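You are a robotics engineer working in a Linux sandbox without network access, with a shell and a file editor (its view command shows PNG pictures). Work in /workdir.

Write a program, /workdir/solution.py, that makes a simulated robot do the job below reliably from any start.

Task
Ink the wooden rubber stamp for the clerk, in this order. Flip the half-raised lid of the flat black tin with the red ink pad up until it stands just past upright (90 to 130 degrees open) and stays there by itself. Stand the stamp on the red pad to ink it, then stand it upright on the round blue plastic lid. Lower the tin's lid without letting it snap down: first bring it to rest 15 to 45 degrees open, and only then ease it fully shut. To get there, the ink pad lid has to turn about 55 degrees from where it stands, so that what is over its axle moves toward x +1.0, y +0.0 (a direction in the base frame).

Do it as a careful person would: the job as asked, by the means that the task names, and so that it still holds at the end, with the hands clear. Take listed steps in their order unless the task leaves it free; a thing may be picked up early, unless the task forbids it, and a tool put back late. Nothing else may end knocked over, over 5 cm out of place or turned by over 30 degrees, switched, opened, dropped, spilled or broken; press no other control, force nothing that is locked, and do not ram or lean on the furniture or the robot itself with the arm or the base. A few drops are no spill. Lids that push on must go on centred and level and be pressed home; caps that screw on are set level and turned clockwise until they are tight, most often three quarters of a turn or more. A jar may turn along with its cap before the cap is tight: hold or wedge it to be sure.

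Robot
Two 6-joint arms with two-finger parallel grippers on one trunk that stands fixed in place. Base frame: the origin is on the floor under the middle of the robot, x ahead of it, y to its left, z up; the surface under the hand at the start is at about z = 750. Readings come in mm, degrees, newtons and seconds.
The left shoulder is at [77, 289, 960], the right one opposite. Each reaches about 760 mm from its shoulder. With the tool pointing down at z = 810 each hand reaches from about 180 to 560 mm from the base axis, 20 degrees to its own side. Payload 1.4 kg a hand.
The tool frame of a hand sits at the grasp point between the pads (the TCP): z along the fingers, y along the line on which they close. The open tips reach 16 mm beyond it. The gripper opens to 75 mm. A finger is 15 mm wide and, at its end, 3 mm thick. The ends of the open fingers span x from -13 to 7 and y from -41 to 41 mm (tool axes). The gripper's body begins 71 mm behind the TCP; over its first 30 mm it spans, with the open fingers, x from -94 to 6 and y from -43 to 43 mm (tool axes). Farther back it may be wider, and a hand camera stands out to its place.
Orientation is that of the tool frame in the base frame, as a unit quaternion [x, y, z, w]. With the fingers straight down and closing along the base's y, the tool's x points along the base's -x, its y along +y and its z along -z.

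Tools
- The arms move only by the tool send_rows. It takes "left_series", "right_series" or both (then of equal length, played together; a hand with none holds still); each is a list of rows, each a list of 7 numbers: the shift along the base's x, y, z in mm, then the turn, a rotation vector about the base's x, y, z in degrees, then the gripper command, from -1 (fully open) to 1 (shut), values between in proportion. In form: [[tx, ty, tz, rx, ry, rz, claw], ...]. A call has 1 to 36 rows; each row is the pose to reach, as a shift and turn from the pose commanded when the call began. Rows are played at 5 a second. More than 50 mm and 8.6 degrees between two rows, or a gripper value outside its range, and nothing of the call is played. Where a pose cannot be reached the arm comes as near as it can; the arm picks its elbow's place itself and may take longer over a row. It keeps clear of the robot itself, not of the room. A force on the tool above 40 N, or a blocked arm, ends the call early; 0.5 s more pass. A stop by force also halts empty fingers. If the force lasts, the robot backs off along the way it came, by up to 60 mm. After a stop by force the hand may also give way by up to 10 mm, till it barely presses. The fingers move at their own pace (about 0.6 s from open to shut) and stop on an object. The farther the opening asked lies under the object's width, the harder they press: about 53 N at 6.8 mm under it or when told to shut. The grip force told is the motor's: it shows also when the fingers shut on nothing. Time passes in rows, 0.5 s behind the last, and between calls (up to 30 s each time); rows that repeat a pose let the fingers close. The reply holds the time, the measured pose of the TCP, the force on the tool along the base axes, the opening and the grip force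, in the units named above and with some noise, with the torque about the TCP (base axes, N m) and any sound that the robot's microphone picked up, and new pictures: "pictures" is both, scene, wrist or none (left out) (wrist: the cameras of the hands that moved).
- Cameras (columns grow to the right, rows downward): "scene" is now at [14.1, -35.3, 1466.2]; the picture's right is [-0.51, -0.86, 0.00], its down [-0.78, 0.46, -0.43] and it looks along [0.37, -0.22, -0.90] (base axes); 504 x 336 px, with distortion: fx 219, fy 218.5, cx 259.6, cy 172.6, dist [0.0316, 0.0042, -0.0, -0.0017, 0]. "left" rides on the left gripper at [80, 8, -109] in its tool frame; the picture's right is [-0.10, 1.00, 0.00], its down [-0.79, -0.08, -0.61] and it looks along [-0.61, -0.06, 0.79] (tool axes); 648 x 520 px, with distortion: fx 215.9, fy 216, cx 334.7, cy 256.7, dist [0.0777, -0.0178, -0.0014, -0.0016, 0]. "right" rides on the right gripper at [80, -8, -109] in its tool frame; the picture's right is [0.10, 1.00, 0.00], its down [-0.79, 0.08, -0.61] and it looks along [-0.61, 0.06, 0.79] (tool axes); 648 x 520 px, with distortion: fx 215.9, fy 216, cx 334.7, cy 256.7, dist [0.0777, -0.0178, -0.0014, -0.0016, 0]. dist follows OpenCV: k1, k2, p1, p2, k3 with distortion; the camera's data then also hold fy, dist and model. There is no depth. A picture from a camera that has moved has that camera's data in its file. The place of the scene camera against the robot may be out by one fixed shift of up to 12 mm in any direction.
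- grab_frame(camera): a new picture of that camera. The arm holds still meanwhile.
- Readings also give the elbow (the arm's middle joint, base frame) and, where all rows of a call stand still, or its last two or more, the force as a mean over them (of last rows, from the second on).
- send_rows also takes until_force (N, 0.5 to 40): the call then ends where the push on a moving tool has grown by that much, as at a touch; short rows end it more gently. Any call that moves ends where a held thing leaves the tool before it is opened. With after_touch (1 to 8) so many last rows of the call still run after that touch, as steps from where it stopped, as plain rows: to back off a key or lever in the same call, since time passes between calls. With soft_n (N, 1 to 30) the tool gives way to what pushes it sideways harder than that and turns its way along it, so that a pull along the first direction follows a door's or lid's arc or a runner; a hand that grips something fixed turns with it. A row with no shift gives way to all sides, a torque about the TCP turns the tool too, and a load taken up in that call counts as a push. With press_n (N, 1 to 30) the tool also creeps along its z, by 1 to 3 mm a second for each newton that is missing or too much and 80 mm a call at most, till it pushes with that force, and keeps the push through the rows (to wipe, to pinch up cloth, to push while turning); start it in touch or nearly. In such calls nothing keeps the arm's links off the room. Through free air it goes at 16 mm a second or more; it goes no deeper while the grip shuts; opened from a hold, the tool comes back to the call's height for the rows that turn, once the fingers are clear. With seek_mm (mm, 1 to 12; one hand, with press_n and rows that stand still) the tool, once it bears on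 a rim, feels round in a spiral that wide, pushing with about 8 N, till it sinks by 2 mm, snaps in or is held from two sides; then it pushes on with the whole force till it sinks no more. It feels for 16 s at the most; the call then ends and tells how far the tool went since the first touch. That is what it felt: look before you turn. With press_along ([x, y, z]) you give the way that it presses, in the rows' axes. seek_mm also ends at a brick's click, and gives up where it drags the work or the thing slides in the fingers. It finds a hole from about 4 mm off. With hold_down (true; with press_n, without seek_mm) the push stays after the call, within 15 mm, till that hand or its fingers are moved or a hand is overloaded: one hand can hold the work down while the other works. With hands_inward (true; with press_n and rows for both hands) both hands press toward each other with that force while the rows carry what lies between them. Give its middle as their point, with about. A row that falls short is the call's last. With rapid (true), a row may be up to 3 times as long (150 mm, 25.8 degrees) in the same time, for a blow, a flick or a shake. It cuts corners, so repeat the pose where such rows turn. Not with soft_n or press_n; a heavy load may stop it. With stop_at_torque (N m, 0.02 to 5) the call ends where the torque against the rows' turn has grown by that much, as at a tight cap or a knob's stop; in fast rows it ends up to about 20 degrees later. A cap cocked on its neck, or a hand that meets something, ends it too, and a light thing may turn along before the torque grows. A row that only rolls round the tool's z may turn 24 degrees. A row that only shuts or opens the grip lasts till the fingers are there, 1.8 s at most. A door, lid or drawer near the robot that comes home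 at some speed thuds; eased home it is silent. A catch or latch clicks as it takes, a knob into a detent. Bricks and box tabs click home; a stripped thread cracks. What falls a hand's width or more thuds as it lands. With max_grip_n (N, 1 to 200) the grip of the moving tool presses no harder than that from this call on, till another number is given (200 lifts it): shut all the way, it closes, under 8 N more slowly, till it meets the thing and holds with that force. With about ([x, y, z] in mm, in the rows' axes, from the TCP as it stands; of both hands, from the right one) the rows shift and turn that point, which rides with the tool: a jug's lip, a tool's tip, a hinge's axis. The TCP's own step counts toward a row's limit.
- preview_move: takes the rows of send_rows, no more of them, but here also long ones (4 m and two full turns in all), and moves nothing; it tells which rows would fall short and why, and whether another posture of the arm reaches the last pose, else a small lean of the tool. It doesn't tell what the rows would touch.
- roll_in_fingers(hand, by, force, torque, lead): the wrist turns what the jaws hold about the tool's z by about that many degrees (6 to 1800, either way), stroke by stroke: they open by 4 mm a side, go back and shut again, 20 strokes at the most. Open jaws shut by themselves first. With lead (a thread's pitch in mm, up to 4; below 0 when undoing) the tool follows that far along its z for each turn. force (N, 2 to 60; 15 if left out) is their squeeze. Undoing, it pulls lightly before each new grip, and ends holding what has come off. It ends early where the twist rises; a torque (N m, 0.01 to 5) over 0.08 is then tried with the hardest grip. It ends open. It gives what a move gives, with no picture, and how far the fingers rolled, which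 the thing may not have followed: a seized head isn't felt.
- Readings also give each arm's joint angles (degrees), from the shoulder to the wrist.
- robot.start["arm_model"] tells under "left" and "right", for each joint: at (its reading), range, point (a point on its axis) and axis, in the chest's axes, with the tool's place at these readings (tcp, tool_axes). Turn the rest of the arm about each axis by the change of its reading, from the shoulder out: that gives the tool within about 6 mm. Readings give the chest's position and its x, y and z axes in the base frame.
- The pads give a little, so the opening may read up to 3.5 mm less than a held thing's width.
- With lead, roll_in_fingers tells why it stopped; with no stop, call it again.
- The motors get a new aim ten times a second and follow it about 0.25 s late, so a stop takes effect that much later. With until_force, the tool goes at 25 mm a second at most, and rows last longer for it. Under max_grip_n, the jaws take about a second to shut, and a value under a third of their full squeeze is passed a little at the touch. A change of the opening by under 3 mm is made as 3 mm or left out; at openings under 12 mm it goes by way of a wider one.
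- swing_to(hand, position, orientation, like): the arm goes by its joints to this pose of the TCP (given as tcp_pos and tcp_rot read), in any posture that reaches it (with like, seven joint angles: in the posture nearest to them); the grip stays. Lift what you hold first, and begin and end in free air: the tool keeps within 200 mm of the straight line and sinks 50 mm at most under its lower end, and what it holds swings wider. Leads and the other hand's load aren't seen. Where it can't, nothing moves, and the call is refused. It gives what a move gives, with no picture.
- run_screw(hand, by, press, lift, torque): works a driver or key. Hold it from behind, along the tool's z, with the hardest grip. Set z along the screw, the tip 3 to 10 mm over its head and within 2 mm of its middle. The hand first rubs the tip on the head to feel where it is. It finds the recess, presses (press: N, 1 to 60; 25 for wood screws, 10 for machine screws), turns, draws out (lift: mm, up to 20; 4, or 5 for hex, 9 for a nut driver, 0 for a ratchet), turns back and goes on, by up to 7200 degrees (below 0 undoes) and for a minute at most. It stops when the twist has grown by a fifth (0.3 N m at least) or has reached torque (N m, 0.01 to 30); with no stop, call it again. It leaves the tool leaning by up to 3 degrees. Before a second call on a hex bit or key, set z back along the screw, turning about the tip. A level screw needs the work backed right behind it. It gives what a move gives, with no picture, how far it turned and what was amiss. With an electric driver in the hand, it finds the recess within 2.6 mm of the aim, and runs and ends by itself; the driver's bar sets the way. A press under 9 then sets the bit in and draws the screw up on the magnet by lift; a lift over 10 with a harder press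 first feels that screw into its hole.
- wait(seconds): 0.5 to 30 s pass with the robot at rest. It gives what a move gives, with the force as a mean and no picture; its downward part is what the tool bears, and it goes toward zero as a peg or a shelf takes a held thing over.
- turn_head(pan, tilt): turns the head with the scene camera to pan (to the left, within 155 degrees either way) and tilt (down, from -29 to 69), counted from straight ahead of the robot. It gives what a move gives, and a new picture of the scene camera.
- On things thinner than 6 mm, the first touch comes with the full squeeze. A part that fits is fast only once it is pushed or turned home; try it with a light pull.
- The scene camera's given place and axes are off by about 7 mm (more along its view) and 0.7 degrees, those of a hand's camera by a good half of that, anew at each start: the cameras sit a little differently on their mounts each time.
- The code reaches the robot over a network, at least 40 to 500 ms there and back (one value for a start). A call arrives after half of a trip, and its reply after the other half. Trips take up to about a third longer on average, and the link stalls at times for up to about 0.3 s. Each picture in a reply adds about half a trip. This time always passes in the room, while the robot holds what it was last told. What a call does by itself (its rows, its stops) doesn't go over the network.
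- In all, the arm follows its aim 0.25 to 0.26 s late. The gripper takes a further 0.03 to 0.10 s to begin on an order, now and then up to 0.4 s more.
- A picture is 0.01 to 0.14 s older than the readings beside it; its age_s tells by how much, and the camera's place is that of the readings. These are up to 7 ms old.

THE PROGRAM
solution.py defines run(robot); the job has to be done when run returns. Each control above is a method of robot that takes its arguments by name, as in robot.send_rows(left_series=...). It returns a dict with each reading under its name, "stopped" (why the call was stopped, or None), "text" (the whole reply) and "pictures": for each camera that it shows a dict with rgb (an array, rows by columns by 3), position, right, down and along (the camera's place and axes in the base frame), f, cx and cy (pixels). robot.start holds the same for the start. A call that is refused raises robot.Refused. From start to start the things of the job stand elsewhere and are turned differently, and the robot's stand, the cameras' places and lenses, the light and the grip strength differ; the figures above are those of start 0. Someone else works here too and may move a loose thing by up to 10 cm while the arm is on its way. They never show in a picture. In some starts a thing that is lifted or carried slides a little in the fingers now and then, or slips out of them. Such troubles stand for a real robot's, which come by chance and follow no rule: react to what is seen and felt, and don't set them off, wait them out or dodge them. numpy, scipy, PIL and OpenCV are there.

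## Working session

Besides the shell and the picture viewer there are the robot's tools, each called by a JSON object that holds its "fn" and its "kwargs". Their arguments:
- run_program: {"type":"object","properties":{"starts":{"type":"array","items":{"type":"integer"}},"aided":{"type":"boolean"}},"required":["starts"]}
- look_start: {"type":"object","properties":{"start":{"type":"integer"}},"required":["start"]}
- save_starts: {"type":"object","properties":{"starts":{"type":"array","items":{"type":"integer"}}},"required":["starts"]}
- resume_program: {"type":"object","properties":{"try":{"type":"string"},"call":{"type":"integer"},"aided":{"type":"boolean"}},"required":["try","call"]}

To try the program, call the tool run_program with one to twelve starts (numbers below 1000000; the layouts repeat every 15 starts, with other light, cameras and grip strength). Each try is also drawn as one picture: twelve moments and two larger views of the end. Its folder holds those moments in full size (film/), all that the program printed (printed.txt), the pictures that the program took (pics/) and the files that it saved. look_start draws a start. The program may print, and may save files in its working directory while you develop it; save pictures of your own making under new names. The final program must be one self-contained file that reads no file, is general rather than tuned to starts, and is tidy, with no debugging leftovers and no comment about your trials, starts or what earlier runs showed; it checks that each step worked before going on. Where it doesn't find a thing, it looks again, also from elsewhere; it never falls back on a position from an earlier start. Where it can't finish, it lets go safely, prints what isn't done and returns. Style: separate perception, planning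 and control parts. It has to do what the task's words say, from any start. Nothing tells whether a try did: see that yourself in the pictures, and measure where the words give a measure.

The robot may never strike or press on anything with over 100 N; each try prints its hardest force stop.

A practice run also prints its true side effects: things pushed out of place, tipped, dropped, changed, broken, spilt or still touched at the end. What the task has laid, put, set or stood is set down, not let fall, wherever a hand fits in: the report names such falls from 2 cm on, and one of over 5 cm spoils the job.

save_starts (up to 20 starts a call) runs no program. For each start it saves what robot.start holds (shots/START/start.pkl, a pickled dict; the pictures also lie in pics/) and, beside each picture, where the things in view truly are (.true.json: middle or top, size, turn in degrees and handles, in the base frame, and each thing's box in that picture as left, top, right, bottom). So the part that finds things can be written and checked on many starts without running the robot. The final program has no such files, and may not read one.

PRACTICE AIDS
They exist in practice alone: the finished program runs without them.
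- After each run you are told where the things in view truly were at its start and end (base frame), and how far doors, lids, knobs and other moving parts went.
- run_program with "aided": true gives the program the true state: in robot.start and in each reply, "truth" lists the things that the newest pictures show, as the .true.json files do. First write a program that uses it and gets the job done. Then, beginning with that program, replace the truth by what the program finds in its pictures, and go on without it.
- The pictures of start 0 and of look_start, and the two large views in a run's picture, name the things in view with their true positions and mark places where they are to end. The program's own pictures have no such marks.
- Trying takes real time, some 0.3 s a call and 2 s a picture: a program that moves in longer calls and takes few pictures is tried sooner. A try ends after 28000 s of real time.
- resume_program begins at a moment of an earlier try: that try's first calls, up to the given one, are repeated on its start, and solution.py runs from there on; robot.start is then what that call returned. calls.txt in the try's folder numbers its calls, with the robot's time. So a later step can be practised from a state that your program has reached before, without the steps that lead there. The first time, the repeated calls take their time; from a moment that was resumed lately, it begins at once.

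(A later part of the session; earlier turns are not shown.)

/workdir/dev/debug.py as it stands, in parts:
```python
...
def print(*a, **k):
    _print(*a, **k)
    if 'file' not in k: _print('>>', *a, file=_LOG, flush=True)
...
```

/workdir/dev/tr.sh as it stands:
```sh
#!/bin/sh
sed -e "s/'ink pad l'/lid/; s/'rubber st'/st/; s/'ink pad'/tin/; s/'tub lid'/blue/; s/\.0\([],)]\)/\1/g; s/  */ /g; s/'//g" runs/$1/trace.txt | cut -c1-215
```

{"fn": "run_program", "kwargs": {"starts": [5,1,2,3,7,8], "aided": true}}

```text
start 5: the program ran to its end; ended at 202 s after 98 calls; force stops 0; side effects: none; picture: runs/009_start5/film.png
truly, at the start (base frame, mm): ink pad lid middle [541.0, 150.0, 796.0], turned to 54.9 degrees (shut 0.0, open 180.0); rubber stamp middle [611.0, 83.0, 789.0], turned 110.0 degrees; ink pad middle [520.0, 150.0, 757.0], turned -90.0 degrees; tub lid middle [450.0, -50.0, 755.0], turned -90.0 degrees; stiff large envelope middle [622.0, 400.0, 820.0], turned -82.0 degrees; stiff large envelope middle [624.0, 400.0, 821.0], turned -82.0 degrees; stiff large envelope middle [620.0, 404.0, 819.0], turned -82.0 degrees; stiff large envelope middle [621.0, 406.0, 823.0], turned -82.0 degrees; stiff large envelope middle [623.0, 405.0, 824.0], turned -82.0 degrees; large envelope middle [623.0, 407.0, 826.0], its own corners [[455.0, 484.0, 826.0], [489.0, 278.0, 826.0], [791.0, 329.0, 826.0], [756.0, 535.0, 826.0]], 100% lying open; stiff large envelope middle [621.0, 402.0, 817.0], turned -82.0 degrees; stiff large envelope middle [621.0, 402.0, 816.0], turned -82.0 degrees; stiff large envelope middle [621.0, 406.0, 815.0], turned -82.0 degrees; stiff large envelope middle [621.0, 406.0, 813.0], turned -82.0 degrees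; large envelope middle [629.0, 405.0, 827.0], its own corners [[461.0, 483.0, 829.0], [496.0, 277.0, 827.0], [797.0, 327.0, 829.0], [763.0, 533.0, 826.0]], 100% lying open; stiff large envelope middle [617.0, 413.0, 809.0], turned -82.0 degrees
truly, at the end (base frame, mm): ink pad lid middle [543.0, 212.0, 769.0], turned to -0.0 degrees (shut 0.0, open 180.0); rubber stamp middle [450.0, -52.0, 800.0], turned 56.0 degrees; ink pad middle [543.0, 212.0, 757.0], turned -96.0 degrees; tub lid middle [450.0, -50.0, 755.0], turned -90.0 degrees; stiff large envelope middle [621.0, 406.0, 823.0], turned -82.0 degrees; large envelope middle [623.0, 407.0, 826.0], its own corners [[455.0, 484.0, 826.0], [489.0, 278.0, 826.0], [791.0, 329.0, 826.0], [756.0, 535.0, 826.0]], 100% lying open; stiff large envelope middle [620.0, 404.0, 819.0], turned -82.0 degrees; stiff large envelope middle [623.0, 405.0, 824.0], turned -82.0 degrees; stiff large envelope middle [622.0, 400.0, 820.0], turned -82.0 degrees; stiff large envelope middle [624.0, 400.0, 821.0], turned -82.0 degrees; stiff large envelope middle [621.0, 402.0, 817.0], turned -82.0 degrees; stiff large envelope middle [621.0, 402.0, 816.0], turned -82.0 degrees; large envelope middle [482.0, -592.0, 750.0], its own corners [[372.0, -741.0, 750.0], [581.0, -749.0, 750.0], [592.0, -443.0, 750.0], [383.0, -436.0, 750.0]], 100% lying open; stiff large envelope middle [621.0, 406.0, 815.0], turned -82.0 degrees; stiff large envelope middle [617.0, 413.0, 809.0], turned -82.0 degrees; stiff large envelope middle [621.0, 406.0, 813.0], turned -82.0 degrees
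truly, parts that move: ink pad lid turns from 0 (shut) to 180 (open) degrees: 54.9 at the start, -0 to 105.4 on the way, -0 at the end; desk drawer slides from 0 (shut) to 320 (open) mm: 21 at the start, 21 to 21 on the way, 21 at the end
Trouble: the tin has been moved
Done.

start 1: the program ran to its end; ended at 184 s after 87 calls; force stops 0; side effects: none; picture: runs/009_start1/film.png
truly, at the start (base frame, mm): ink pad lid middle [441.0, 150.0, 796.0], turned to 54.9 degrees (shut 0.0, open 180.0); rubber stamp middle [516.0, -66.0, 789.0], turned 51.0 degrees; ink pad middle [420.0, 150.0, 757.0], turned -90.0 degrees; tub lid middle [350.0, -50.0, 755.0], turned -90.0 degrees; stiff large envelope middle [522.0, 400.0, 820.0], turned -82.0 degrees; stiff large envelope middle [524.0, 400.0, 821.0], turned -82.0 degrees; stiff large envelope middle [523.0, 405.0, 824.0], turned -82.0 degrees; stiff large envelope middle [520.0, 404.0, 819.0], turned -82.0 degrees; stiff large envelope middle [521.0, 406.0, 823.0], turned -82.0 degrees; stiff large envelope middle [521.0, 402.0, 817.0], turned -82.0 degrees; large envelope middle [523.0, 407.0, 826.0], its own corners [[355.0, 484.0, 826.0], [389.0, 278.0, 826.0], [691.0, 329.0, 826.0], [656.0, 535.0, 826.0]], 100% lying open; stiff large envelope middle [521.0, 402.0, 816.0], turned -82.0 degrees; large envelope middle [529.0, 405.0, 827.0], its own corners [[361.0, 483.0, 829.0], [396.0, 277.0, 827.0], [697.0, 327.0, 829.0], [663.0, 533.0, 826.0]], 100% lying open; stiff large envelope middle [521.0, 406.0, 815.0], turned -82.0 degrees; stiff large envelope middle [521.0, 406.0, 813.0], turned -82.0 degrees; stiff large envelope middle [517.0, 413.0, 809.0], turned -82.0 degrees
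truly, at the end (base frame, mm): ink pad lid middle [420.0, 150.0, 769.0], turned to -0.0 degrees (shut 0.0, open 180.0); rubber stamp middle [348.0, -49.0, 800.0], turned 55.0 degrees; ink pad middle [420.0, 150.0, 757.0], turned -90.0 degrees; tub lid middle [350.0, -50.0, 755.0], turned -90.0 degrees; large envelope middle [523.0, 407.0, 826.0], its own corners [[355.0, 484.0, 826.0], [389.0, 278.0, 826.0], [691.0, 329.0, 826.0], [656.0, 535.0, 826.0]], 100% lying open; stiff large envelope middle [521.0, 406.0, 823.0], turned -82.0 degrees; stiff large envelope middle [523.0, 405.0, 824.0], turned -82.0 degrees; stiff large envelope middle [520.0, 404.0, 819.0], turned -82.0 degrees; stiff large envelope middle [522.0, 400.0, 820.0], turned -82.0 degrees; stiff large envelope middle [524.0, 400.0, 821.0], turned -82.0 degrees; stiff large envelope middle [521.0, 402.0, 817.0], turned -82.0 degrees; stiff large envelope middle [521.0, 402.0, 816.0], turned -82.0 degrees; stiff large envelope middle [521.0, 406.0, 815.0], turned -82.0 degrees; large envelope middle [529.0, 405.0, 827.0], its own corners [[361.0, 483.0, 829.0], [396.0, 277.0, 827.0], [697.0, 327.0, 829.0], [663.0, 533.0, 826.0]], 100% lying open; stiff large envelope middle [521.0, 406.0, 813.0], turned -82.0 degrees; stiff large envelope middle [517.0, 413.0, 809.0], turned -82.0 degrees
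truly, parts that move: ink pad lid turns from 0 (shut) to 180 (open) degrees: 54.9 at the start, -0 to 105.1 on the way, -0 at the end; desk drawer slides from 0 (shut) to 320 (open) mm: 21 at the start, 21 to 21 on the way, 21 at the end
Done.

start 2: the program ran to its end; ended at 227 s after 106 calls; force stops 0; side effects: none; picture: runs/009_start2/film.png
truly, at the start (base frame, mm): ink pad lid middle [491.0, 150.0, 796.0], turned to 54.9 degrees (shut 0.0, open 180.0); rubber stamp middle [644.0, -21.0, 789.0], turned 98.0 degrees; ink pad middle [470.0, 150.0, 757.0], turned -90.0 degrees; tub lid middle [400.0, -50.0, 755.0], turned -90.0 degrees; stiff large envelope middle [572.0, 400.0, 820.0], turned -82.0 degrees; stiff large envelope middle [573.0, 405.0, 824.0], turned -82.0 degrees; stiff large envelope middle [574.0, 400.0, 821.0], turned -82.0 degrees; large envelope middle [573.0, 407.0, 826.0], its own corners [[405.0, 484.0, 826.0], [439.0, 278.0, 826.0], [741.0, 329.0, 826.0], [706.0, 535.0, 826.0]], 100% lying open; stiff large envelope middle [571.0, 406.0, 823.0], turned -82.0 degrees; stiff large envelope middle [570.0, 404.0, 819.0], turned -82.0 degrees; stiff large envelope middle [571.0, 402.0, 817.0], turned -82.0 degrees; stiff large envelope middle [571.0, 402.0, 816.0], turned -82.0 degrees; large envelope middle [579.0, 405.0, 827.0], its own corners [[411.0, 483.0, 829.0], [446.0, 277.0, 827.0], [747.0, 327.0, 829.0], [713.0, 533.0, 826.0]], 100% lying open; stiff large envelope middle [571.0, 406.0, 815.0], turned -82.0 degrees; stiff large envelope middle [571.0, 406.0, 813.0], turned -82.0 degrees; stiff large envelope middle [567.0, 413.0, 809.0], turned -82.0 degrees
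truly, at the end (base frame, mm): ink pad lid middle [504.0, 202.0, 769.0], turned to -0.0 degrees (shut 0.0, open 180.0); rubber stamp middle [399.0, -48.0, 800.0], turned 54.0 degrees; ink pad middle [504.0, 202.0, 757.0], turned -94.0 degrees; tub lid middle [400.0, -50.0, 755.0], turned -90.0 degrees; stiff large envelope middle [571.0, 406.0, 823.0], turned -82.0 degrees; large envelope middle [573.0, 407.0, 826.0], its own corners [[405.0, 484.0, 826.0], [439.0, 278.0, 826.0], [741.0, 329.0, 826.0], [706.0, 535.0, 826.0]], 100% lying open; stiff large envelope middle [573.0, 405.0, 824.0], turned -82.0 degrees; stiff large envelope middle [570.0, 404.0, 819.0], turned -82.0 degrees; stiff large envelope middle [572.0, 400.0, 820.0], turned -82.0 degrees; stiff large envelope middle [574.0, 400.0, 821.0], turned -82.0 degrees; stiff large envelope middle [571.0, 402.0, 817.0], turned -82.0 degrees; stiff large envelope middle [571.0, 402.0, 816.0], turned -82.0 degrees; stiff large envelope middle [571.0, 406.0, 815.0], turned -82.0 degrees; stiff large envelope middle [571.0, 406.0, 813.0], turned -82.0 degrees; stiff large envelope middle [567.0, 413.0, 809.0], turned -82.0 degrees; stiff large envelope middle [566.0, 414.0, 808.0], turned -82.0 degrees
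truly, parts that move: ink pad lid turns from 0 (shut) to 180 (open) degrees: 54.9 at the start, -0 to 106.2 on the way, -0 at the end; desk drawer slides from 0 (shut) to 320 (open) mm: 21 at the start, 21 to 21 on the way, 21 at the end
Trouble: the tin has been moved
Done.

start 3: the program ran to its end; ended at 192 s after 85 calls; force stops 0; side effects: none; picture: runs/009_start3/film.png
truly, at the start (base frame, mm): ink pad lid middle [441.0, 100.0, 796.0], turned to 54.9 degrees (shut 0.0, open 180.0); rubber stamp middle [460.0, -16.0, 789.0], turned 158.0 degrees; ink pad middle [420.0, 100.0, 757.0], turned -90.0 degrees; tub lid middle [350.0, -100.0, 755.0], turned -90.0 degrees; stiff large envelope middle [522.0, 350.0, 820.0], turned -82.0 degrees; stiff large envelope middle [524.0, 350.0, 821.0], turned -82.0 degrees; stiff large envelope middle [523.0, 355.0, 824.0], turned -82.0 degrees; large envelope middle [523.0, 357.0, 826.0], its own corners [[355.0, 434.0, 826.0], [389.0, 228.0, 826.0], [691.0, 279.0, 826.0], [656.0, 485.0, 826.0]], 100% lying open; stiff large envelope middle [521.0, 356.0, 823.0], turned -82.0 degrees; stiff large envelope middle [520.0, 354.0, 819.0], turned -82.0 degrees; stiff large envelope middle [521.0, 352.0, 817.0], turned -82.0 degrees; stiff large envelope middle [521.0, 352.0, 816.0], turned -82.0 degrees; large envelope middle [529.0, 355.0, 827.0], its own corners [[361.0, 433.0, 829.0], [396.0, 227.0, 827.0], [697.0, 277.0, 829.0], [663.0, 483.0, 826.0]], 100% lying open; stiff large envelope middle [521.0, 356.0, 815.0], turned -82.0 degrees; stiff large envelope middle [521.0, 356.0, 813.0], turned -82.0 degrees; stiff large envelope middle [517.0, 363.0, 809.0], turned -82.0 degrees
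truly, at the end (base frame, mm): ink pad lid middle [420.0, 100.0, 769.0], turned to -0.0 degrees (shut 0.0, open 180.0); rubber stamp middle [347.0, -99.0, 800.0], turned 59.0 degrees; ink pad middle [420.0, 100.0, 757.0], turned -90.0 degrees; tub lid middle [350.0, -100.0, 755.0], turned -90.0 degrees; large envelope middle [523.0, 357.0, 826.0], its own corners [[355.0, 434.0, 826.0], [389.0, 228.0, 826.0], [691.0, 279.0, 826.0], [656.0, 485.0, 826.0]], 100% lying open; stiff large envelope middle [521.0, 356.0, 823.0], turned -82.0 degrees; stiff large envelope middle [523.0, 355.0, 824.0], turned -82.0 degrees; stiff large envelope middle [520.0, 354.0, 819.0], turned -82.0 degrees; stiff large envelope middle [522.0, 350.0, 820.0], turned -82.0 degrees; stiff large envelope middle [524.0, 350.0, 821.0], turned -82.0 degrees; stiff large envelope middle [521.0, 352.0, 817.0], turned -82.0 degrees; stiff large envelope middle [521.0, 352.0, 816.0], turned -82.0 degrees; stiff large envelope middle [521.0, 356.0, 815.0], turned -82.0 degrees; stiff large envelope middle [517.0, 363.0, 809.0], turned -82.0 degrees; large envelope middle [529.0, 355.0, 827.0], its own corners [[361.0, 433.0, 829.0], [396.0, 227.0, 827.0], [697.0, 277.0, 829.0], [663.0, 483.0, 826.0]], 100% lying open; stiff large envelope middle [521.0, 356.0, 813.0], turned -82.0 degrees
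truly, parts that move: ink pad lid turns from 0 (shut) to 180 (open) degrees: 54.9 at the start, 0 to 104.8 on the way, -0 at the end; desk drawer slides from 0 (shut) to 320 (open) mm: 21 at the start, 21 to 21 on the way, 21 at the end
Done.

start 7: the program ran to its end; ended at 203 s after 96 calls; force stops 0; side effects: none; picture: runs/009_start7/film.png
truly, at the start (base frame, mm): ink pad lid middle [491.0, 50.0, 796.0], turned to 54.9 degrees (shut 0.0, open 180.0); rubber stamp middle [599.0, -131.0, 789.0], turned 155.0 degrees; ink pad middle [470.0, 50.0, 757.0], turned -90.0 degrees; tub lid middle [400.0, -150.0, 755.0], turned -90.0 degrees; stiff large envelope middle [572.0, 300.0, 820.0], turned -82.0 degrees; stiff large envelope middle [574.0, 300.0, 821.0], turned -82.0 degrees; stiff large envelope middle [571.0, 306.0, 823.0], turned -82.0 degrees; stiff large envelope middle [573.0, 305.0, 824.0], turned -82.0 degrees; stiff large envelope middle [570.0, 304.0, 819.0], turned -82.0 degrees; large envelope middle [573.0, 307.0, 826.0], its own corners [[405.0, 384.0, 826.0], [439.0, 178.0, 826.0], [741.0, 229.0, 826.0], [706.0, 435.0, 826.0]], 100% lying open; stiff large envelope middle [571.0, 302.0, 817.0], turned -82.0 degrees; stiff large envelope middle [571.0, 302.0, 816.0], turned -82.0 degrees; stiff large envelope middle [571.0, 306.0, 815.0], turned -82.0 degrees; stiff large envelope middle [571.0, 306.0, 813.0], turned -82.0 degrees; large envelope middle [579.0, 305.0, 827.0], its own corners [[411.0, 383.0, 829.0], [446.0, 177.0, 827.0], [747.0, 227.0, 829.0], [713.0, 433.0, 826.0]], 100% lying open; stiff large envelope middle [567.0, 313.0, 809.0], turned -82.0 degrees
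truly, at the end (base frame, mm): ink pad lid middle [471.0, 50.0, 769.0], turned to -0.0 degrees (shut 0.0, open 180.0); rubber stamp middle [397.0, -153.0, 800.0], turned 100.0 degrees; ink pad middle [471.0, 50.0, 757.0], turned -90.0 degrees; tub lid middle [400.0, -150.0, 755.0], turned -90.0 degrees; large envelope middle [573.0, 307.0, 826.0], its own corners [[405.0, 384.0, 826.0], [439.0, 178.0, 826.0], [741.0, 229.0, 826.0], [706.0, 435.0, 826.0]], 100% lying open; stiff large envelope middle [571.0, 306.0, 823.0], turned -82.0 degrees; stiff large envelope middle [573.0, 305.0, 824.0], turned -82.0 degrees; stiff large envelope middle [570.0, 304.0, 819.0], turned -82.0 degrees; stiff large envelope middle [572.0, 300.0, 820.0], turned -82.0 degrees; stiff large envelope middle [567.0, 313.0, 809.0], turned -82.0 degrees; stiff large envelope middle [566.0, 314.0, 808.0], turned -82.0 degrees; stiff large envelope middle [571.0, 302.0, 817.0], turned -82.0 degrees; stiff large envelope middle [574.0, 300.0, 821.0], turned -82.0 degrees; stiff large envelope middle [568.0, 314.0, 811.0], turned -82.0 degrees; stiff large envelope middle [571.0, 302.0, 816.0], turned -82.0 degrees; stiff large envelope middle [571.0, 306.0, 815.0], turned -82.0 degrees
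truly, parts that move: ink pad lid turns from 0 (shut) to 180 (open) degrees: 54.9 at the start, -0 to 104.9 on the way, -0 at the end; desk drawer slides from 0 (shut) to 320 (open) mm: 21 at the start, 21 to 21 on the way, 21 at the end
Done.

start 8: the program ran to its end; ended at 195 s after 82 calls; force stops 0; side effects: none; picture: runs/009_start8/film.png
truly, at the start (base frame, mm): ink pad lid middle [441.0, 100.0, 796.0], turned to 54.9 degrees (shut 0.0, open 180.0); rubber stamp middle [522.0, -55.0, 789.0], turned 35.0 degrees; ink pad middle [420.0, 100.0, 757.0], turned -90.0 degrees; tub lid middle [350.0, -100.0, 755.0], turned -90.0 degrees; stiff large envelope middle [522.0, 350.0, 820.0], turned -82.0 degrees; stiff large envelope middle [524.0, 350.0, 821.0], turned -82.0 degrees; stiff large envelope middle [523.0, 355.0, 824.0], turned -82.0 degrees; large envelope middle [523.0, 357.0, 826.0], its own corners [[355.0, 434.0, 826.0], [389.0, 228.0, 826.0], [691.0, 279.0, 826.0], [656.0, 485.0, 826.0]], 100% lying open; stiff large envelope middle [521.0, 356.0, 823.0], turned -82.0 degrees; stiff large envelope middle [520.0, 354.0, 819.0], turned -82.0 degrees; stiff large envelope middle [521.0, 352.0, 817.0], turned -82.0 degrees; stiff large envelope middle [521.0, 352.0, 816.0], turned -82.0 degrees; large envelope middle [529.0, 355.0, 827.0], its own corners [[361.0, 433.0, 829.0], [396.0, 227.0, 827.0], [697.0, 277.0, 829.0], [663.0, 483.0, 826.0]], 100% lying open; stiff large envelope middle [521.0, 356.0, 815.0], turned -82.0 degrees; stiff large envelope middle [521.0, 356.0, 813.0], turned -82.0 degrees; stiff large envelope middle [517.0, 363.0, 809.0], turned -82.0 degrees
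truly, at the end (base frame, mm): ink pad lid middle [420.0, 100.0, 769.0], turned to -0.0 degrees (shut 0.0, open 180.0); rubber stamp middle [348.0, -98.0, 800.0], turned 55.0 degrees; ink pad middle [420.0, 100.0, 757.0], turned -90.0 degrees; tub lid middle [350.0, -100.0, 755.0], turned -90.0 degrees; large envelope middle [523.0, 357.0, 826.0], its own corners [[355.0, 434.0, 826.0], [389.0, 228.0, 826.0], [691.0, 279.0, 826.0], [656.0, 485.0, 826.0]], 100% lying open; stiff large envelope middle [521.0, 356.0, 823.0], turned -82.0 degrees; stiff large envelope middle [523.0, 355.0, 824.0], turned -82.0 degrees; stiff large envelope middle [520.0, 354.0, 819.0], turned -82.0 degrees; stiff large envelope middle [522.0, 350.0, 820.0], turned -82.0 degrees; stiff large envelope middle [524.0, 350.0, 821.0], turned -82.0 degrees; stiff large envelope middle [521.0, 352.0, 817.0], turned -82.0 degrees; stiff large envelope middle [521.0, 352.0, 816.0], turned -82.0 degrees; stiff large envelope middle [521.0, 356.0, 815.0], turned -82.0 degrees; stiff large envelope middle [517.0, 363.0, 809.0], turned -82.0 degrees; large envelope middle [529.0, 355.0, 827.0], its own corners [[361.0, 433.0, 829.0], [396.0, 227.0, 827.0], [697.0, 277.0, 829.0], [663.0, 483.0, 826.0]], 100% lying open; stiff large envelope middle [521.0, 356.0, 813.0], turned -82.0 degrees
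truly, parts that move: ink pad lid turns from 0 (shut) to 180 (open) degrees: 54.9 at the start, -0 to 105.8 on the way, -0 at the end; desk drawer slides from 0 (shut) to 320 (open) mm: 21 at the start, 21 to 21 on the way, 21 at the end
Done.
```

```bash
cd /workdir && sh dev/tr.sh 009_start5 | tail -52; grep -c . runs/009*/trace.txt; grep '!!' runs/009*/trace.txt
```

```text
 TRUE {lid: 105.3, st: ([543, 215, 803], 86, 0), tin: ([543, 212, 757], -96, 0), blue: ([450, -50, 755], -90, 0)}
[51] 98s left follow [540.4 213.5 824. ] b-10 l25 miss [ 1.1 -1.2 2. ] fr [79 24 17] sag [-11 -31 9] Fz 0.4 w 56.3
[52] 100s left follow [540.3 211.2 825.2] b-10 l25 miss [1.2 1.1 0.7] fr [78 19 16] sag [-10 -38 11] Fz -0.5 w 56.3
[53] 101s left grip [540.2 211.9 824.9] b-10 l25 fr [78 19 16] sag [-10 -38 11] Fz -0.3 w 27.6
[55] 105s left follow [539. 212.5 839.2] b-10 l24 miss [ 1.2 -0.6 2.7] fr [88 18 11] sag [-23 -37 3] Fz -3.0 w 27.6
[56] SEE left 0.2s [blue, stamp, tin] [0.99/320/4, 0.97/31/0, 0.90/121/0] tab 749.6 tin [545.3 209.6 -8.2 103.1] +-1.0 blue [443.6 -50. ] stamp left [543.4 211.3 840.7] yaw 83 tilt 0.3 [-5.7 -0.1 -0.4]
 TRUE {lid: 105.4, st: ([541, 214, 817], 86, 1), tin: ([543, 212, 757], -96, 0), blue: ([450, -50, 755], -90, 0)}
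DELIVERY 0.4s (blue, 56, b-40 l24)
[57] 112s left follow [439.4 -47. 840.4] b-40 l24 miss [0.4 0.3 1. ] fr [79 8 2] sag [-34 -24 -7] Fz -1.3 w 27.6
[58] SEE left 0.1s [blue, stamp] [-, 0.93/129/10, 0.89/122/1] tab 749.7 tin [545.2 209.7 -8.1 103.2] +-1.0 blue [443.7 -50.1] stamp left [446.2 -49. 839.5] yaw 54 tilt 1.8 [-6.9 -0.2 0.9]
 TRUE {lid: 105.4, st: ([451, -47, 816], 56, 1), tin: ([543, 212, 757], -96, 0), blue: ([450, -50, 755], -90, 0)}
[59] 114s left follow [438.9 -46.8 830.5] b-40 l26 miss [-0.1 1.1 -2.3] fr [71 7 0] sag [-23 -26 -3] Fz -1.5 w 27.6
[66] 124s left touch_down [439.3 -48.4 821.1] b-40 l26 fr [71 7 0] sag [-23 -26 -3] Fz 4.1 w 27.6
[67] 126s left grip [440.3 -47.5 822.1] b-40 l26 fr [71 7 0] sag [-23 -26 -3] Fz -0.6 w 55.5
[68] 128s left follow [429.9 -37.4 889.9] b-40 l26 miss [-1.3 0.4 0.4] fr [77 0 3] sag [-31 -17 1] Fz -2.9 w 55.5
[70] SEE left 0.1s [blue, stamp] [-, 0.97/140/4, 1.00/125/0] tab 749.7 tin [545.2 209.5 -8.1 103.2] +-1.0 blue [443.8 -50.3] stamp None [444.6 -53. 823.1] yaw 54 tilt 0.2 
 TRUE {lid: 105.4, st: ([450, -52, 800], 56, 0), tin: ([543, 212, 757], -96, 0), blue: ([450, -50, 755], -90, 0)}
PUSH 0.1s (31,) left b0 l30
[71] 132s left grip [429.2 -38.3 889.6] b-40 l26 fr [77 0 3] sag [-31 -17 1] Fz -2.1 w 0.0
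[72] 136s left follow [634.5 198.4 878.5] b-8 l31 miss [ -2.2 -1.3 -11.8] fr [59 18 21] sag [ -7 6 -22] Fz 0.7 w 0.0
[73] SEE left 0.2s [tin] [0.93/272/4, -, -] tab 749.7 tin [545.1 209.6 -8. 105.9] +-0.3 blue [443.9 -50.3] stamp None [444.6 -53.1 823.1] yaw 54 tilt 0.2 
 TRUE {lid: 105.4, st: ([450, -52, 800], 56, 0), tin: ([543, 212, 757], -96, 0), blue: ([450, -50, 755], -90, 0)}
[74] 139s left follow [636.7 195.9 866.8] b-8 l31 miss [-0.8 0.9 -3.2] fr [77 36 3] sag [ 16 -17 1] Fz 1.9 w 0.0
[75] 141s left follow [635. 196.3 829.3] b-8 l30 miss [ 0.9 0.5 -0.7] fr [91 18 0] sag [ 34 -41 17] Fz 1.5 w 0.0
[76] SEE left 0.2s [tin] [0.96/491/3, -, -] tab 749.7 tin [545. 209.6 -8. 106.3] +-0.3 blue [443.8 -50.3] stamp None [444.6 -53.1 823. ] yaw 54 tilt 0.2 
 TRUE {lid: 105.4, st: ([450, -52, 800], 56, 0), tin: ([543, 212, 757], -96, 0), blue: ([450, -50, 755], -90, 0)}
[77] 149s left follow [535.6 211. 816.4] b-8 l30 miss [-0.9 0. -1.1] fr [95 36 18] sag [ 28 -17 -6] Fz -1.9 w 0.0
[78] 152s left follow [542.7 209.9 869.4] b-8 l30 miss [-0.3 0.1 1.8] fr [102 38 24] sag [ 18 -19 2] Fz -2.7 w 0.0
[80] SEE left 0.2s [tin] [0.99/306/0, 1.00/16/0X, -] tab 749.7 tin [545.1 208.8 -8.2 30.6] +-0.2 blue [443.8 -50.3] stamp None [444.6 -53.1 823. ] yaw 54 tilt 0.3 
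 TRUE {lid: 30.6, st: ([450, -52, 800], 56, 0), tin: ([543, 212, 757], -96, 0), blue: ([450, -50, 755], -90, 0)}
PUSH 0.1s (0,) left b0 l15
[81] 156s left grip [542.5 211.1 869.5] b-8 l30 fr [102 38 24] sag [ 18 -19 2] Fz 0.4 w 0.0
[82] 158s left follow [545.1 210. 866.7] b-8 l15 miss [ 0.8 -1.3 4.2] fr [90 43 27] sag [ 1 -26 6] Fz -1.4 w 0.0
[83] SEE left 0.2s [blue, tin] [0.99/254/2, 0.98/62/0, -] tab 749.7 tin [544.9 209.5 -8.2 30.7] +-0.3 blue [443.8 -50.4] stamp None [444.7 -53.1 823.1] yaw 54 tilt 0.2 
 TRUE {lid: 30.6, st: ([450, -52, 800], 56, 0), tin: ([543, 212, 757], -96, 0), blue: ([450, -50, 755], -90, 0)}
[84] 160s left follow [546.3 208.7 836.1] b-8 l15 miss [-0.5 0.6 -0.1] fr [83 55 35] sag [-6 -9 -3] Fz 1.2 w 0.0
[85] SEE left 0.2s [blue, tin] [0.99/287/0, 0.97/33/0, -] tab 749.7 tin [544.8 209.5 -8.1 30.7] +-0.2 blue [443.8 -50.3] stamp None [444.7 -53.1 823.1] yaw 54 tilt 0.2 
 TRUE {lid: 30.6, st: ([450, -52, 800], 56, 0), tin: ([543, 212, 757], -96, 0), blue: ([450, -50, 755], -90, 0)}
[86] 165s left follow [525.7 211.8 791.9] b-8 l15 miss [1.3 0.2 2.5] fr [86 46 28] sag [-12 -21 5] Fz -0.6 w 0.0
[89] 182s left touch_down [524.4 210.9 787.9] b-8 l15 fr [86 46 28] sag [-12 -21 5] Fz 2.7 w 0.0
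[90] 184s left follow [526.4 211.8 845. ] b-8 l15 miss [-1.2 0.5 -1. ] fr [91 31 20] sag [-19 -1 -4] Fz -2.6 w 0.0
[91] SEE left 0.1s [blue, tin] [0.94/151/0, 0.98/62/0, -] tab 749.7 tin [545.6 209.2 -8.2 0.4] +-0.9 blue [443.8 -50.4] stamp None [444.7 -53.1 823.1] yaw 54 tilt 0.2 
 TRUE {lid: -0, st: ([450, -52, 800], 56, 0), tin: ([543, 212, 757], -96, 0), blue: ([450, -50, 755], -90, 0)}
[92] 189s left follow [ 250.7 320.2 1002.2] b-25 l1 miss [-0.6 0. -2.4] fr [73 36 23] sag [ 4 6 -1] Fz 2.2 w 0.0
[93] 193s right follow [442.4 -54.9 907.5] b33 l15 miss [-0.6 -0.1 -1.2] fr [57 38 26] sag [21 -9 2] Fz 0.3 w 75.0
[94] SEE right 0.2s [blue, stamp, tin] [0.69/50/5, 0.99/135/5, 0.99/96/4] tab 749.3 tin [545.6 209. -8.1 -8.5] +-1.4 blue [444.3 -50.5] stamp None [444.1 -52.4 823.8] yaw 54 tilt 0.3 
 TRUE {lid: -0, st: ([450, -52, 800], 56, 0), tin: ([543, 212, 757], -96, 0), blue: ([450, -50, 755], -90, 0)}
[96] SEE right 0.2s [blue, stamp, tin] [0.70/48/0, 1.00/135/0, 0.98/95/0] tab 749.3 tin [545.6 209.1 -8.1 -9.9] +-1.4 blue [444.4 -50.6] stamp None [444.1 -52.4 823.8] yaw 54 tilt 0.3 
 TRUE {lid: -0, st: ([450, -52, 800], 56, 0), tin: ([543, 212, 757], -96, 0), blue: ([450, -50, 755], -90, 0)}
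>> Done.
[97] 197s left follow [250. 320.1 997.8] b-25 l0 miss [0. 0.1 1.5] fr [60 34 23] sag [-11 2 0] Fz 1.5 w 0.0
[98] 201s right follow [ 250.7 -319.4 999.2] b25 l0 miss [-0.8 -0.4 0. ] fr [53 36 33] sag [ 27 -11 12] Fz 1.6 w 75.0
runs/009_start1/trace.txt:103
runs/009_start2/trace.txt:128
runs/009_start3/trace.txt:103
runs/009_start5/trace.txt:117
runs/009_start7/trace.txt:110
runs/009_start8/trace.txt:100
runs/009_start2/trace.txt:   !! 95 send_rows ['heard: thud']
runs/009_start3/trace.txt:   !! 74 send_rows ['heard: thud']
```

```bash
cd /workdir && sh dev/tr.sh 009_start5 | sed -n 8,32p; echo; sh dev/tr.sh 009_start2 | sed -n 8,30p | grep -v follow; for r in 009_start2 009_start3; do sh dev/tr.sh $r | grep -B7 -A4 '!!' | grep -v TRUE; done
```

```text
[5] 16s left follow [470.7 165.4 906.2] b-18 l15 miss [ 1.8 -0.1 0.9] fr [55 43 28] sag [ 15 -12 -2] Fz -0.3 w 75.0
[6] SEE left 0.2s [blue, stamp, tin] [1.00/216/3, 0.98/125/2, 0.95/61/2] tab 748.8 tin [517.9 149.2 -1.9 55.4] +-0.4 blue [441.1 -48.9] stamp None [606.9 78.8 811.7] yaw 109 tilt 0.1 
 TRUE {lid: 54.9, st: ([611, 83, 789], 110, 0), tin: ([520, 150, 757], -90, 0), blue: ([450, -50, 755], -90, 0)}
PUSH 0.1s (105,) left b0 l45
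[7] 18s left grip [466. 162.2 901.1] b-18 l14 fr [55 43 28] sag [ 15 -12 -2] Fz 1.1 w 0.0
[8] 20s left follow [462.9 151.2 850.6] b-2 l44 miss [ 1.5 -0.1 3.2] fr [67 45 37] sag [ 0 -10 -14] Fz -0.9 w 0.0
[9] SEE left 0.2s [blue, stamp, tin] [1.00/292/4, 0.97/111/2, 0.93/38/0] tab 749.6 tin [518.8 148.5 -1.9 54.9] +-0.3 blue [441.6 -49.1] stamp None [607.6 78. 812.8] yaw 109 tilt 0.1 
 TRUE {lid: 54.9, st: ([611, 83, 789], 110, 0), tin: ([520, 150, 757], -90, 0), blue: ([450, -50, 755], -90, 0)}
[10] 23s left follow [479.7 149.2 809.8] b-2 l45 miss [-0. 0.6 -0.6] fr [68 39 48] sag [ 0 -1 -28] Fz 1.6 w 0.0
[11] SEE left 0.5s [blue, stamp, tin] [0.09/28/2X, 0.92/85/5, 0.93/28/0, 0.90/262/0] tab 749.7 tin [541.6 212. -7.8 54.3] +-0.4 blue [441.6 -48.9] stamp None [607.5 78.4 812.8] yaw 110 tilt 0.1 
 TRUE {lid: 54.2, st: ([611, 83, 789], 110, 0), tin: ([542, 212, 757], -96, 0), blue: ([450, -50, 755], -90, 0)}
>> Trouble: the tin has been moved
[12] 27s left follow [478.2 149. 883.3] b-2 l45 miss [ 0.5 -1.1 1.4] fr [68 50 61] sag [ 0 -17 -12] Fz -3.1 w 0.0
[13] SEE left 0.2s [blue, stamp, tin] [0.98/326/3, 0.95/94/1, 0.95/84/1] tab 749.9 tin [543. 211.9 -7.7 54.2] +-0.3 blue [442.5 -48.6] stamp None [608.5 79.2 813.1] yaw 109 tilt 0.2 
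 TRUE {lid: 54.2, st: ([611, 83, 789], 110, 0), tin: ([542, 212, 757], -96, 0), blue: ([450, -50, 755], -90, 0)}
PUSH 0.1s (105,) left b0 l45
[14] 28s left grip [478.9 148.7 883.9] b-2 l45 fr [68 50 61] sag [ 0 -17 -12] Fz -0.2 w 0.0
[15] 31s left follow [488.6 218.8 853.2] b-8 l45 miss [0.1 0.4 0.7] fr [65 48 56] sag [ -3 -19 -6] Fz 2.0 w 0.0
[16] SEE left 0.2s [blue, stamp, tin] [0.98/313/2, 0.98/43/1, 0.93/82/0] tab 749.9 tin [542.9 211.9 -7.7 54.1] +-0.3 blue [442.6 -48.5] stamp None [608.7 79.2 813.2] yaw 109 tilt 0.2 
 TRUE {lid: 54.2, st: ([611, 83, 789], 110, 0), tin: ([542, 212, 757], -96, 0), blue: ([450, -50, 755], -90, 0)}
[17] 33s left follow [505.1 216.8 811.2] b-8 l45 miss [-1.7 0.5 -2.4] fr [69 34 73] sag [ 2 0 -28] Fz 1.4 w 0.0
[18] SEE left 0.2s [stamp, tin] [0.97/313/1, 0.69/9/0X, 0.96/90/1] tab 749.9 tin [542.8 211.9 -7.7 54.1] +-0.4 blue [442.7 -48.5] stamp None [608.7 79.3 813.2] yaw 109 tilt 0.2 
 TRUE {lid: 54.2, st: ([611, 83, 789], 110, 0), tin: ([542, 212, 757], -96, 0), blue: ([450, -50, 755], -90, 0)}
[19] 40s left follow [583. 206.6 820.5] b-8 l45 miss [ 2. -0.4 1.4] fr [71 44 71] sag [ 5 -13 -30] Fz -0.6 w 0.0
[20] 43s left follow [548.5 211.6 865.3] b-8 l45 miss [-0.2 -0.4 1.6] fr [76 37 85] sag [ 0 -22 -11] Fz -1.2 w 0.0

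[5] SEE right 0.4s [stamp, tin] [0.82/222/1, -, 0.94/91/2] tab 748.6 tin [467.5 153.3 -0.1 55.1] +-0.4 blue [397.2 -47.5] stamp None [640.4 -18.8 810.9] yaw 96 tilt 0.0 
 TRUE {lid: 54.9, st: ([644, -21, 789], 98, 0), tin: ([470, 150, 757], -90, 0), blue: ([400, -50, 755], -90, 0)}
[8] SEE left 0.2s [blue, stamp, tin] [0.93/210/0, 1.00/126/0, 0.98/52/0] tab 748.8 tin [468.4 153. -0.1 54.9] +-0.4 blue [397.7 -47.6] stamp None [641.1 -19.2 811.1] yaw 96 tilt 0.0 
 TRUE {lid: 54.9, st: ([644, -21, 789], 98, 0), tin: ([470, 150, 757], -90, 0), blue: ([400, -50, 755], -90, 0)}
PUSH 0.1s (105,) left b0 l45
[9] 21s left grip [416.1 173. 905.5] b-20 l15 fr [48 31 37] sag [ 0 5 -15] Fz 0.1 w 0.0
[11] SEE left 0.2s [blue, stamp, tin] [0.99/333/2, 0.99/110/1, 0.89/65/1] tab 748.7 tin [469.1 152.5 -0.3 55.1] +-0.3 blue [397.5 -47.6] stamp None [641.3 -20.2 810.9] yaw 96 tilt 0.1 
 TRUE {lid: 54.9, st: ([644, -21, 789], 98, 0), tin: ([470, 150, 757], -90, 0), blue: ([400, -50, 755], -90, 0)}
[13] SEE left 0.4s [blue, stamp, tin] [0.07/22/0X, 0.99/84/4, 0.89/68/2, 0.89/233/0] tab 748.8 tin [502.3 205.4 -4. 54.9] +-0.5 blue [397.4 -47.5] stamp None [641.4 -19.5 810.5] yaw 96 tilt 0.1 
 TRUE {lid: 54.4, st: ([644, -21, 789], 98, 0), tin: ([503, 202, 757], -94, 0), blue: ([400, -50, 755], -90, 0)}
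>> Trouble: the tin has been moved
[15] SEE left 0.2s [blue, stamp, tin] [0.96/311/1, 0.99/88/3, 0.84/64/0] tab 748.7 tin [502.9 204.7 -4.1 54.8] +-0.3 blue [398.2 -47.4] stamp None [642.2 -19.5 810.7] yaw 96 tilt 0.1 
 TRUE {lid: 54.4, st: ([644, -21, 789], 98, 0), tin: ([503, 202, 757], -94, 0), blue: ([400, -50, 755], -90, 0)}
PUSH 0.1s (105,) left b0 l45
[16] 32s left grip [427.4 152.1 883.1] b-0 l45 fr [60 39 36] sag [-7 -7 -2] Fz 0.3 w 0.0
[18] SEE left 0.2s [stamp, tin] [0.97/329/2, 1.00/16/0X, 0.91/69/0] tab 748.9 tin [503.3 204.7 -4.1 54.5] +-0.3 blue [398.3 -47.3] stamp None [642.4 -19.6 811. ] yaw 97 tilt 0.2 
 TRUE {lid: 54.4, st: ([644, -21, 789], 98, 0), tin: ([503, 202, 757], -94, 0), blue: ([400, -50, 755], -90, 0)}
[88] 173s left follow [506.6 201.7 871.2] b-5 l10 miss [-0.2 0.9 -1.3] fr [76 31 28] sag [-38 21 -21] Fz -0.1 w 0.0
[89] SEE left 0.2s [blue, tin] [1.00/252/2, 1.00/65/0, -] tab 748.8 tin [503.2 202.8 -4.5 31.1] +-0.3 blue [397.5 -48.6] stamp None [396.5 -47.2 822.3] yaw 53 tilt 0.2 
[90] 175s left follow [506.2 202.8 835. ] b-5 l10 miss [-0.4 -0.2 0.1] fr [73 37 30] sag [-42 28 -24] Fz 0.7 w 0.0
[91] SEE left 0.2s [tin] [1.00/291/0, 1.00/17/0X, -] tab 748.8 tin [503.2 202.7 -4.5 31. ] +-0.2 blue [397.5 -48.6] stamp None [396.5 -47.2 822.3] yaw 53 tilt 0.2 
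[92] 180s left follow [486.8 202.7 794. ] b-5 l10 miss [-0.2 1.4 -0.8] fr [72 32 24] sag [-35 23 -16] Fz 1.4 w 0.0
 !! 95 send_rows [heard: thud]
[97] 208s left touch_down [486.5 202.5 786.5] b-5 l10 fr [72 32 24] sag [-35 23 -16] Fz 3.6 w 0.0
[98] 211s left follow [484.2 204.1 841.4] b-5 l10 miss [0.5 0.1 1.3] fr [68 49 40] sag [-29 1 4] Fz -1.9 w 0.0
[99] SEE left 0.1s [blue, tin] [0.99/159/0, 0.98/57/1, -] tab 748.8 tin [504.1 202.2 -4.6 0.3] +-0.8 blue [397.5 -48.6] stamp None [396.5 -47.3 822.3] yaw 53 tilt 0.2 
[68] 142s left follow [422.4 96.7 871.5] b-0 l10 miss [-0.4 0.5 -1.6] fr [72 62 50] sag [-24 26 -27] Fz -2.1 w 0.0
[69] SEE left 0.2s [blue, stamp, tin] [0.86/209/1, 0.96/130/0, 0.98/95/1] tab 749.1 tin [420.1 97.2 -0.2 30.3] +-0.3 blue [ 349.4 -103. ] stamp None [ 346.4 -103.1 822.7] yaw 59 tilt 0.3 
[70] 145s left follow [422.2 97. 834.6] b-0 l10 miss [-0.3 0.2 0.3] fr [72 62 46] sag [-25 25 -22] Fz 1.6 w 0.0
[71] SEE left 0.2s [blue, stamp, tin] [1.00/275/0, 0.98/130/0, 1.00/59/1] tab 749.1 tin [420. 97.3 -0.1 30.2] +-0.2 blue [ 349.4 -102.9] stamp None [ 346.4 -103.2 822.8] yaw 59 tilt 0.3 
[72] 150s left follow [403.1 97.3 793.2] b-0 l10 miss [0.1 0. 0. ] fr [76 54 39] sag [-19 15 -11] Fz 1.4 w 0.0
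 !! 74 send_rows [heard: thud]
[76] 173s left touch_down [401.2 97.8 786.9] b0 l10 fr [76 54 39] sag [-19 15 -11] Fz 5.2 w 0.0
[77] 175s left follow [401.7 97.2 842.5] b0 l10 miss [-0.2 0.1 0.5] fr [83 46 32] sag [-29 26 -20] Fz -2.1 w 0.0
[78] SEE left 0.2s [blue, stamp, tin] [0.99/153/0, 0.99/147/1, 1.00/92/1] tab 749.1 tin [420.6 97.1 -0.2 0.9] +-0.9 blue [ 349.3 -102.8] stamp None [ 346.5 -103.4 822.6] yaw 59 tilt 0.4 
```

```bash
cd /workdir && cat > solution.py <<'EOF'
import numpy as np
def run(robot):
    def lid(r):
        return [t.get('now') for t in r.get('truth') or [] if t['name']=='ink pad lid']
    print(robot.start['left_tcp_pos'], lid(robot.start))
    for k in range(24):
        r=robot.send_rows(left_series=[[0,0,-0.1*(i+1),0,0,0,1] for i in range(4)],pictures='wrist')
        print(k,round(r['time_s'],1),r['left_tcp_pos'],r['left_ft_force'][2],lid(r),'THUD' if 'thud' in r['text'] else '')
EOF
```

```text
(no output)
```

{"fn": "resume_program", "kwargs": {"try": "009_start3", "call": 72, "aided": true}}

```text
start 3: the program ran to its end; ended at 189 s after 24 calls; force stops 0; side effects: ink pad lid is still touched; picture: runs/010_start3/film.png
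truly, at the start (base frame, mm): ink pad lid middle [441.0, 100.0, 796.0], turned to 54.9 degrees (shut 0.0, open 180.0); rubber stamp middle [460.0, -16.0, 789.0], turned 158.0 degrees; ink pad middle [420.0, 100.0, 757.0], turned -90.0 degrees; tub lid middle [350.0, -100.0, 755.0], turned -90.0 degrees; stiff large envelope middle [522.0, 350.0, 820.0], turned -82.0 degrees; stiff large envelope middle [524.0, 350.0, 821.0], turned -82.0 degrees; stiff large envelope middle [523.0, 355.0, 824.0], turned -82.0 degrees; large envelope middle [523.0, 357.0, 826.0], its own corners [[355.0, 434.0, 826.0], [389.0, 228.0, 826.0], [691.0, 279.0, 826.0], [656.0, 485.0, 826.0]], 100% lying open; stiff large envelope middle [521.0, 356.0, 823.0], turned -82.0 degrees; stiff large envelope middle [520.0, 354.0, 819.0], turned -82.0 degrees; stiff large envelope middle [521.0, 352.0, 817.0], turned -82.0 degrees; stiff large envelope middle [521.0, 352.0, 816.0], turned -82.0 degrees; large envelope middle [529.0, 355.0, 827.0], its own corners [[361.0, 433.0, 829.0], [396.0, 227.0, 827.0], [697.0, 277.0, 829.0], [663.0, 483.0, 826.0]], 100% lying open; stiff large envelope middle [521.0, 356.0, 815.0], turned -82.0 degrees; stiff large envelope middle [521.0, 356.0, 813.0], turned -82.0 degrees; stiff large envelope middle [517.0, 363.0, 809.0], turned -82.0 degrees
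truly, at the end (base frame, mm): ink pad lid middle [420.0, 100.0, 769.0], turned to -0.0 degrees (shut 0.0, open 180.0); rubber stamp middle [347.0, -99.0, 800.0], turned 59.0 degrees; ink pad middle [420.0, 100.0, 757.0], turned -90.0 degrees; tub lid middle [350.0, -100.0, 755.0], turned -90.0 degrees; desk drawer middle [431.0, 17.0, 613.0], slid to 21.0 (shut 0.0, open 320.0); stiff large envelope middle [522.0, 350.0, 820.0], turned -82.0 degrees; stiff large envelope middle [521.0, 352.0, 816.0], turned -82.0 degrees; stiff large envelope middle [524.0, 350.0, 821.0], turned -82.0 degrees; stiff large envelope middle [521.0, 352.0, 817.0], turned -82.0 degrees; stiff large envelope middle [520.0, 354.0, 819.0], turned -82.0 degrees; pen cap middle [666.0, 7.0, 756.0], turned -4.0 degrees; stiff large envelope middle [514.0, 360.0, 797.0], turned -84.0 degrees; stiff large envelope middle [513.0, 360.0, 796.0], turned -84.0 degrees; stiff large envelope middle [521.0, 356.0, 813.0], turned -82.0 degrees; stiff large envelope middle [514.0, 361.0, 793.0], turned -83.0 degrees; stiff large envelope middle [521.0, 356.0, 815.0], turned -82.0 degrees
truly, parts that move: ink pad lid turns from 0 (shut) to 180 (open) degrees: 54.9 at the start, 0 to 104.8 on the way, -0 at the end; desk drawer slides from 0 (shut) to 320 (open) mm: 21 at the start, 21 to 21 on the way, 21 at the end
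[403.3, 97.0, 795.0] [6.0]
0 151.2 [402.2, 97.8, 794.0] 1.3 [4.9] 
1 152.8 [402.2, 97.4, 793.5] 1.6 [4.5] 
2 154.5 [401.6, 97.8, 792.0] 1.7 [3.1] 
3 156.1 [401.9, 97.7, 791.9] 2.2 [3.1] 
4 157.8 [401.8, 97.7, 791.8] 1.8 [3.0] 
5 159.4 [402.1, 97.3, 791.0] 1.5 [2.2] 
6 161.0 [401.9, 97.4, 790.4] 1.8 [1.5] 
7 162.7 [401.8, 97.5, 790.2] 1.9 [1.2] 
8 164.3 [401.8, 97.9, 789.5] 1.9 [0.6] 
9 165.9 [402.0, 97.4, 789.3] 1.6 [0.4] 
10 167.6 [401.8, 97.2, 788.8] 1.9 [0.1] 
11 169.2 [401.8, 97.2, 788.7] 1.3 [0.0] 
12 170.8 [401.7, 97.1, 788.6] 3.0 [-0.0] 
13 172.4 [401.7, 97.1, 788.6] 2.0 [-0.0] 
14 174.1 [401.7, 97.1, 788.6] 3.1 [-0.0] 
15 175.7 [401.9, 97.3, 788.6] 2.2 [-0.0] 
16 177.3 [401.8, 97.2, 788.5] 3.5 [-0.0] 
17 179.0 [401.8, 97.1, 788.5] 3.4 [-0.0] 
18 180.6 [401.8, 97.1, 788.5] 3.0 [-0.0] 
19 182.2 [401.9, 97.3, 788.4] 4.2 [-0.0] 
20 183.8 [401.9, 97.2, 788.4] 4.1 [-0.0] 
21 185.5 [401.8, 97.0, 788.4] 4.1 [-0.0] 
22 187.1 [401.8, 97.0, 788.4] 5.0 [-0.0] 
23 188.8 [401.9, 97.2, 788.3] 6.0 [-0.0]
```

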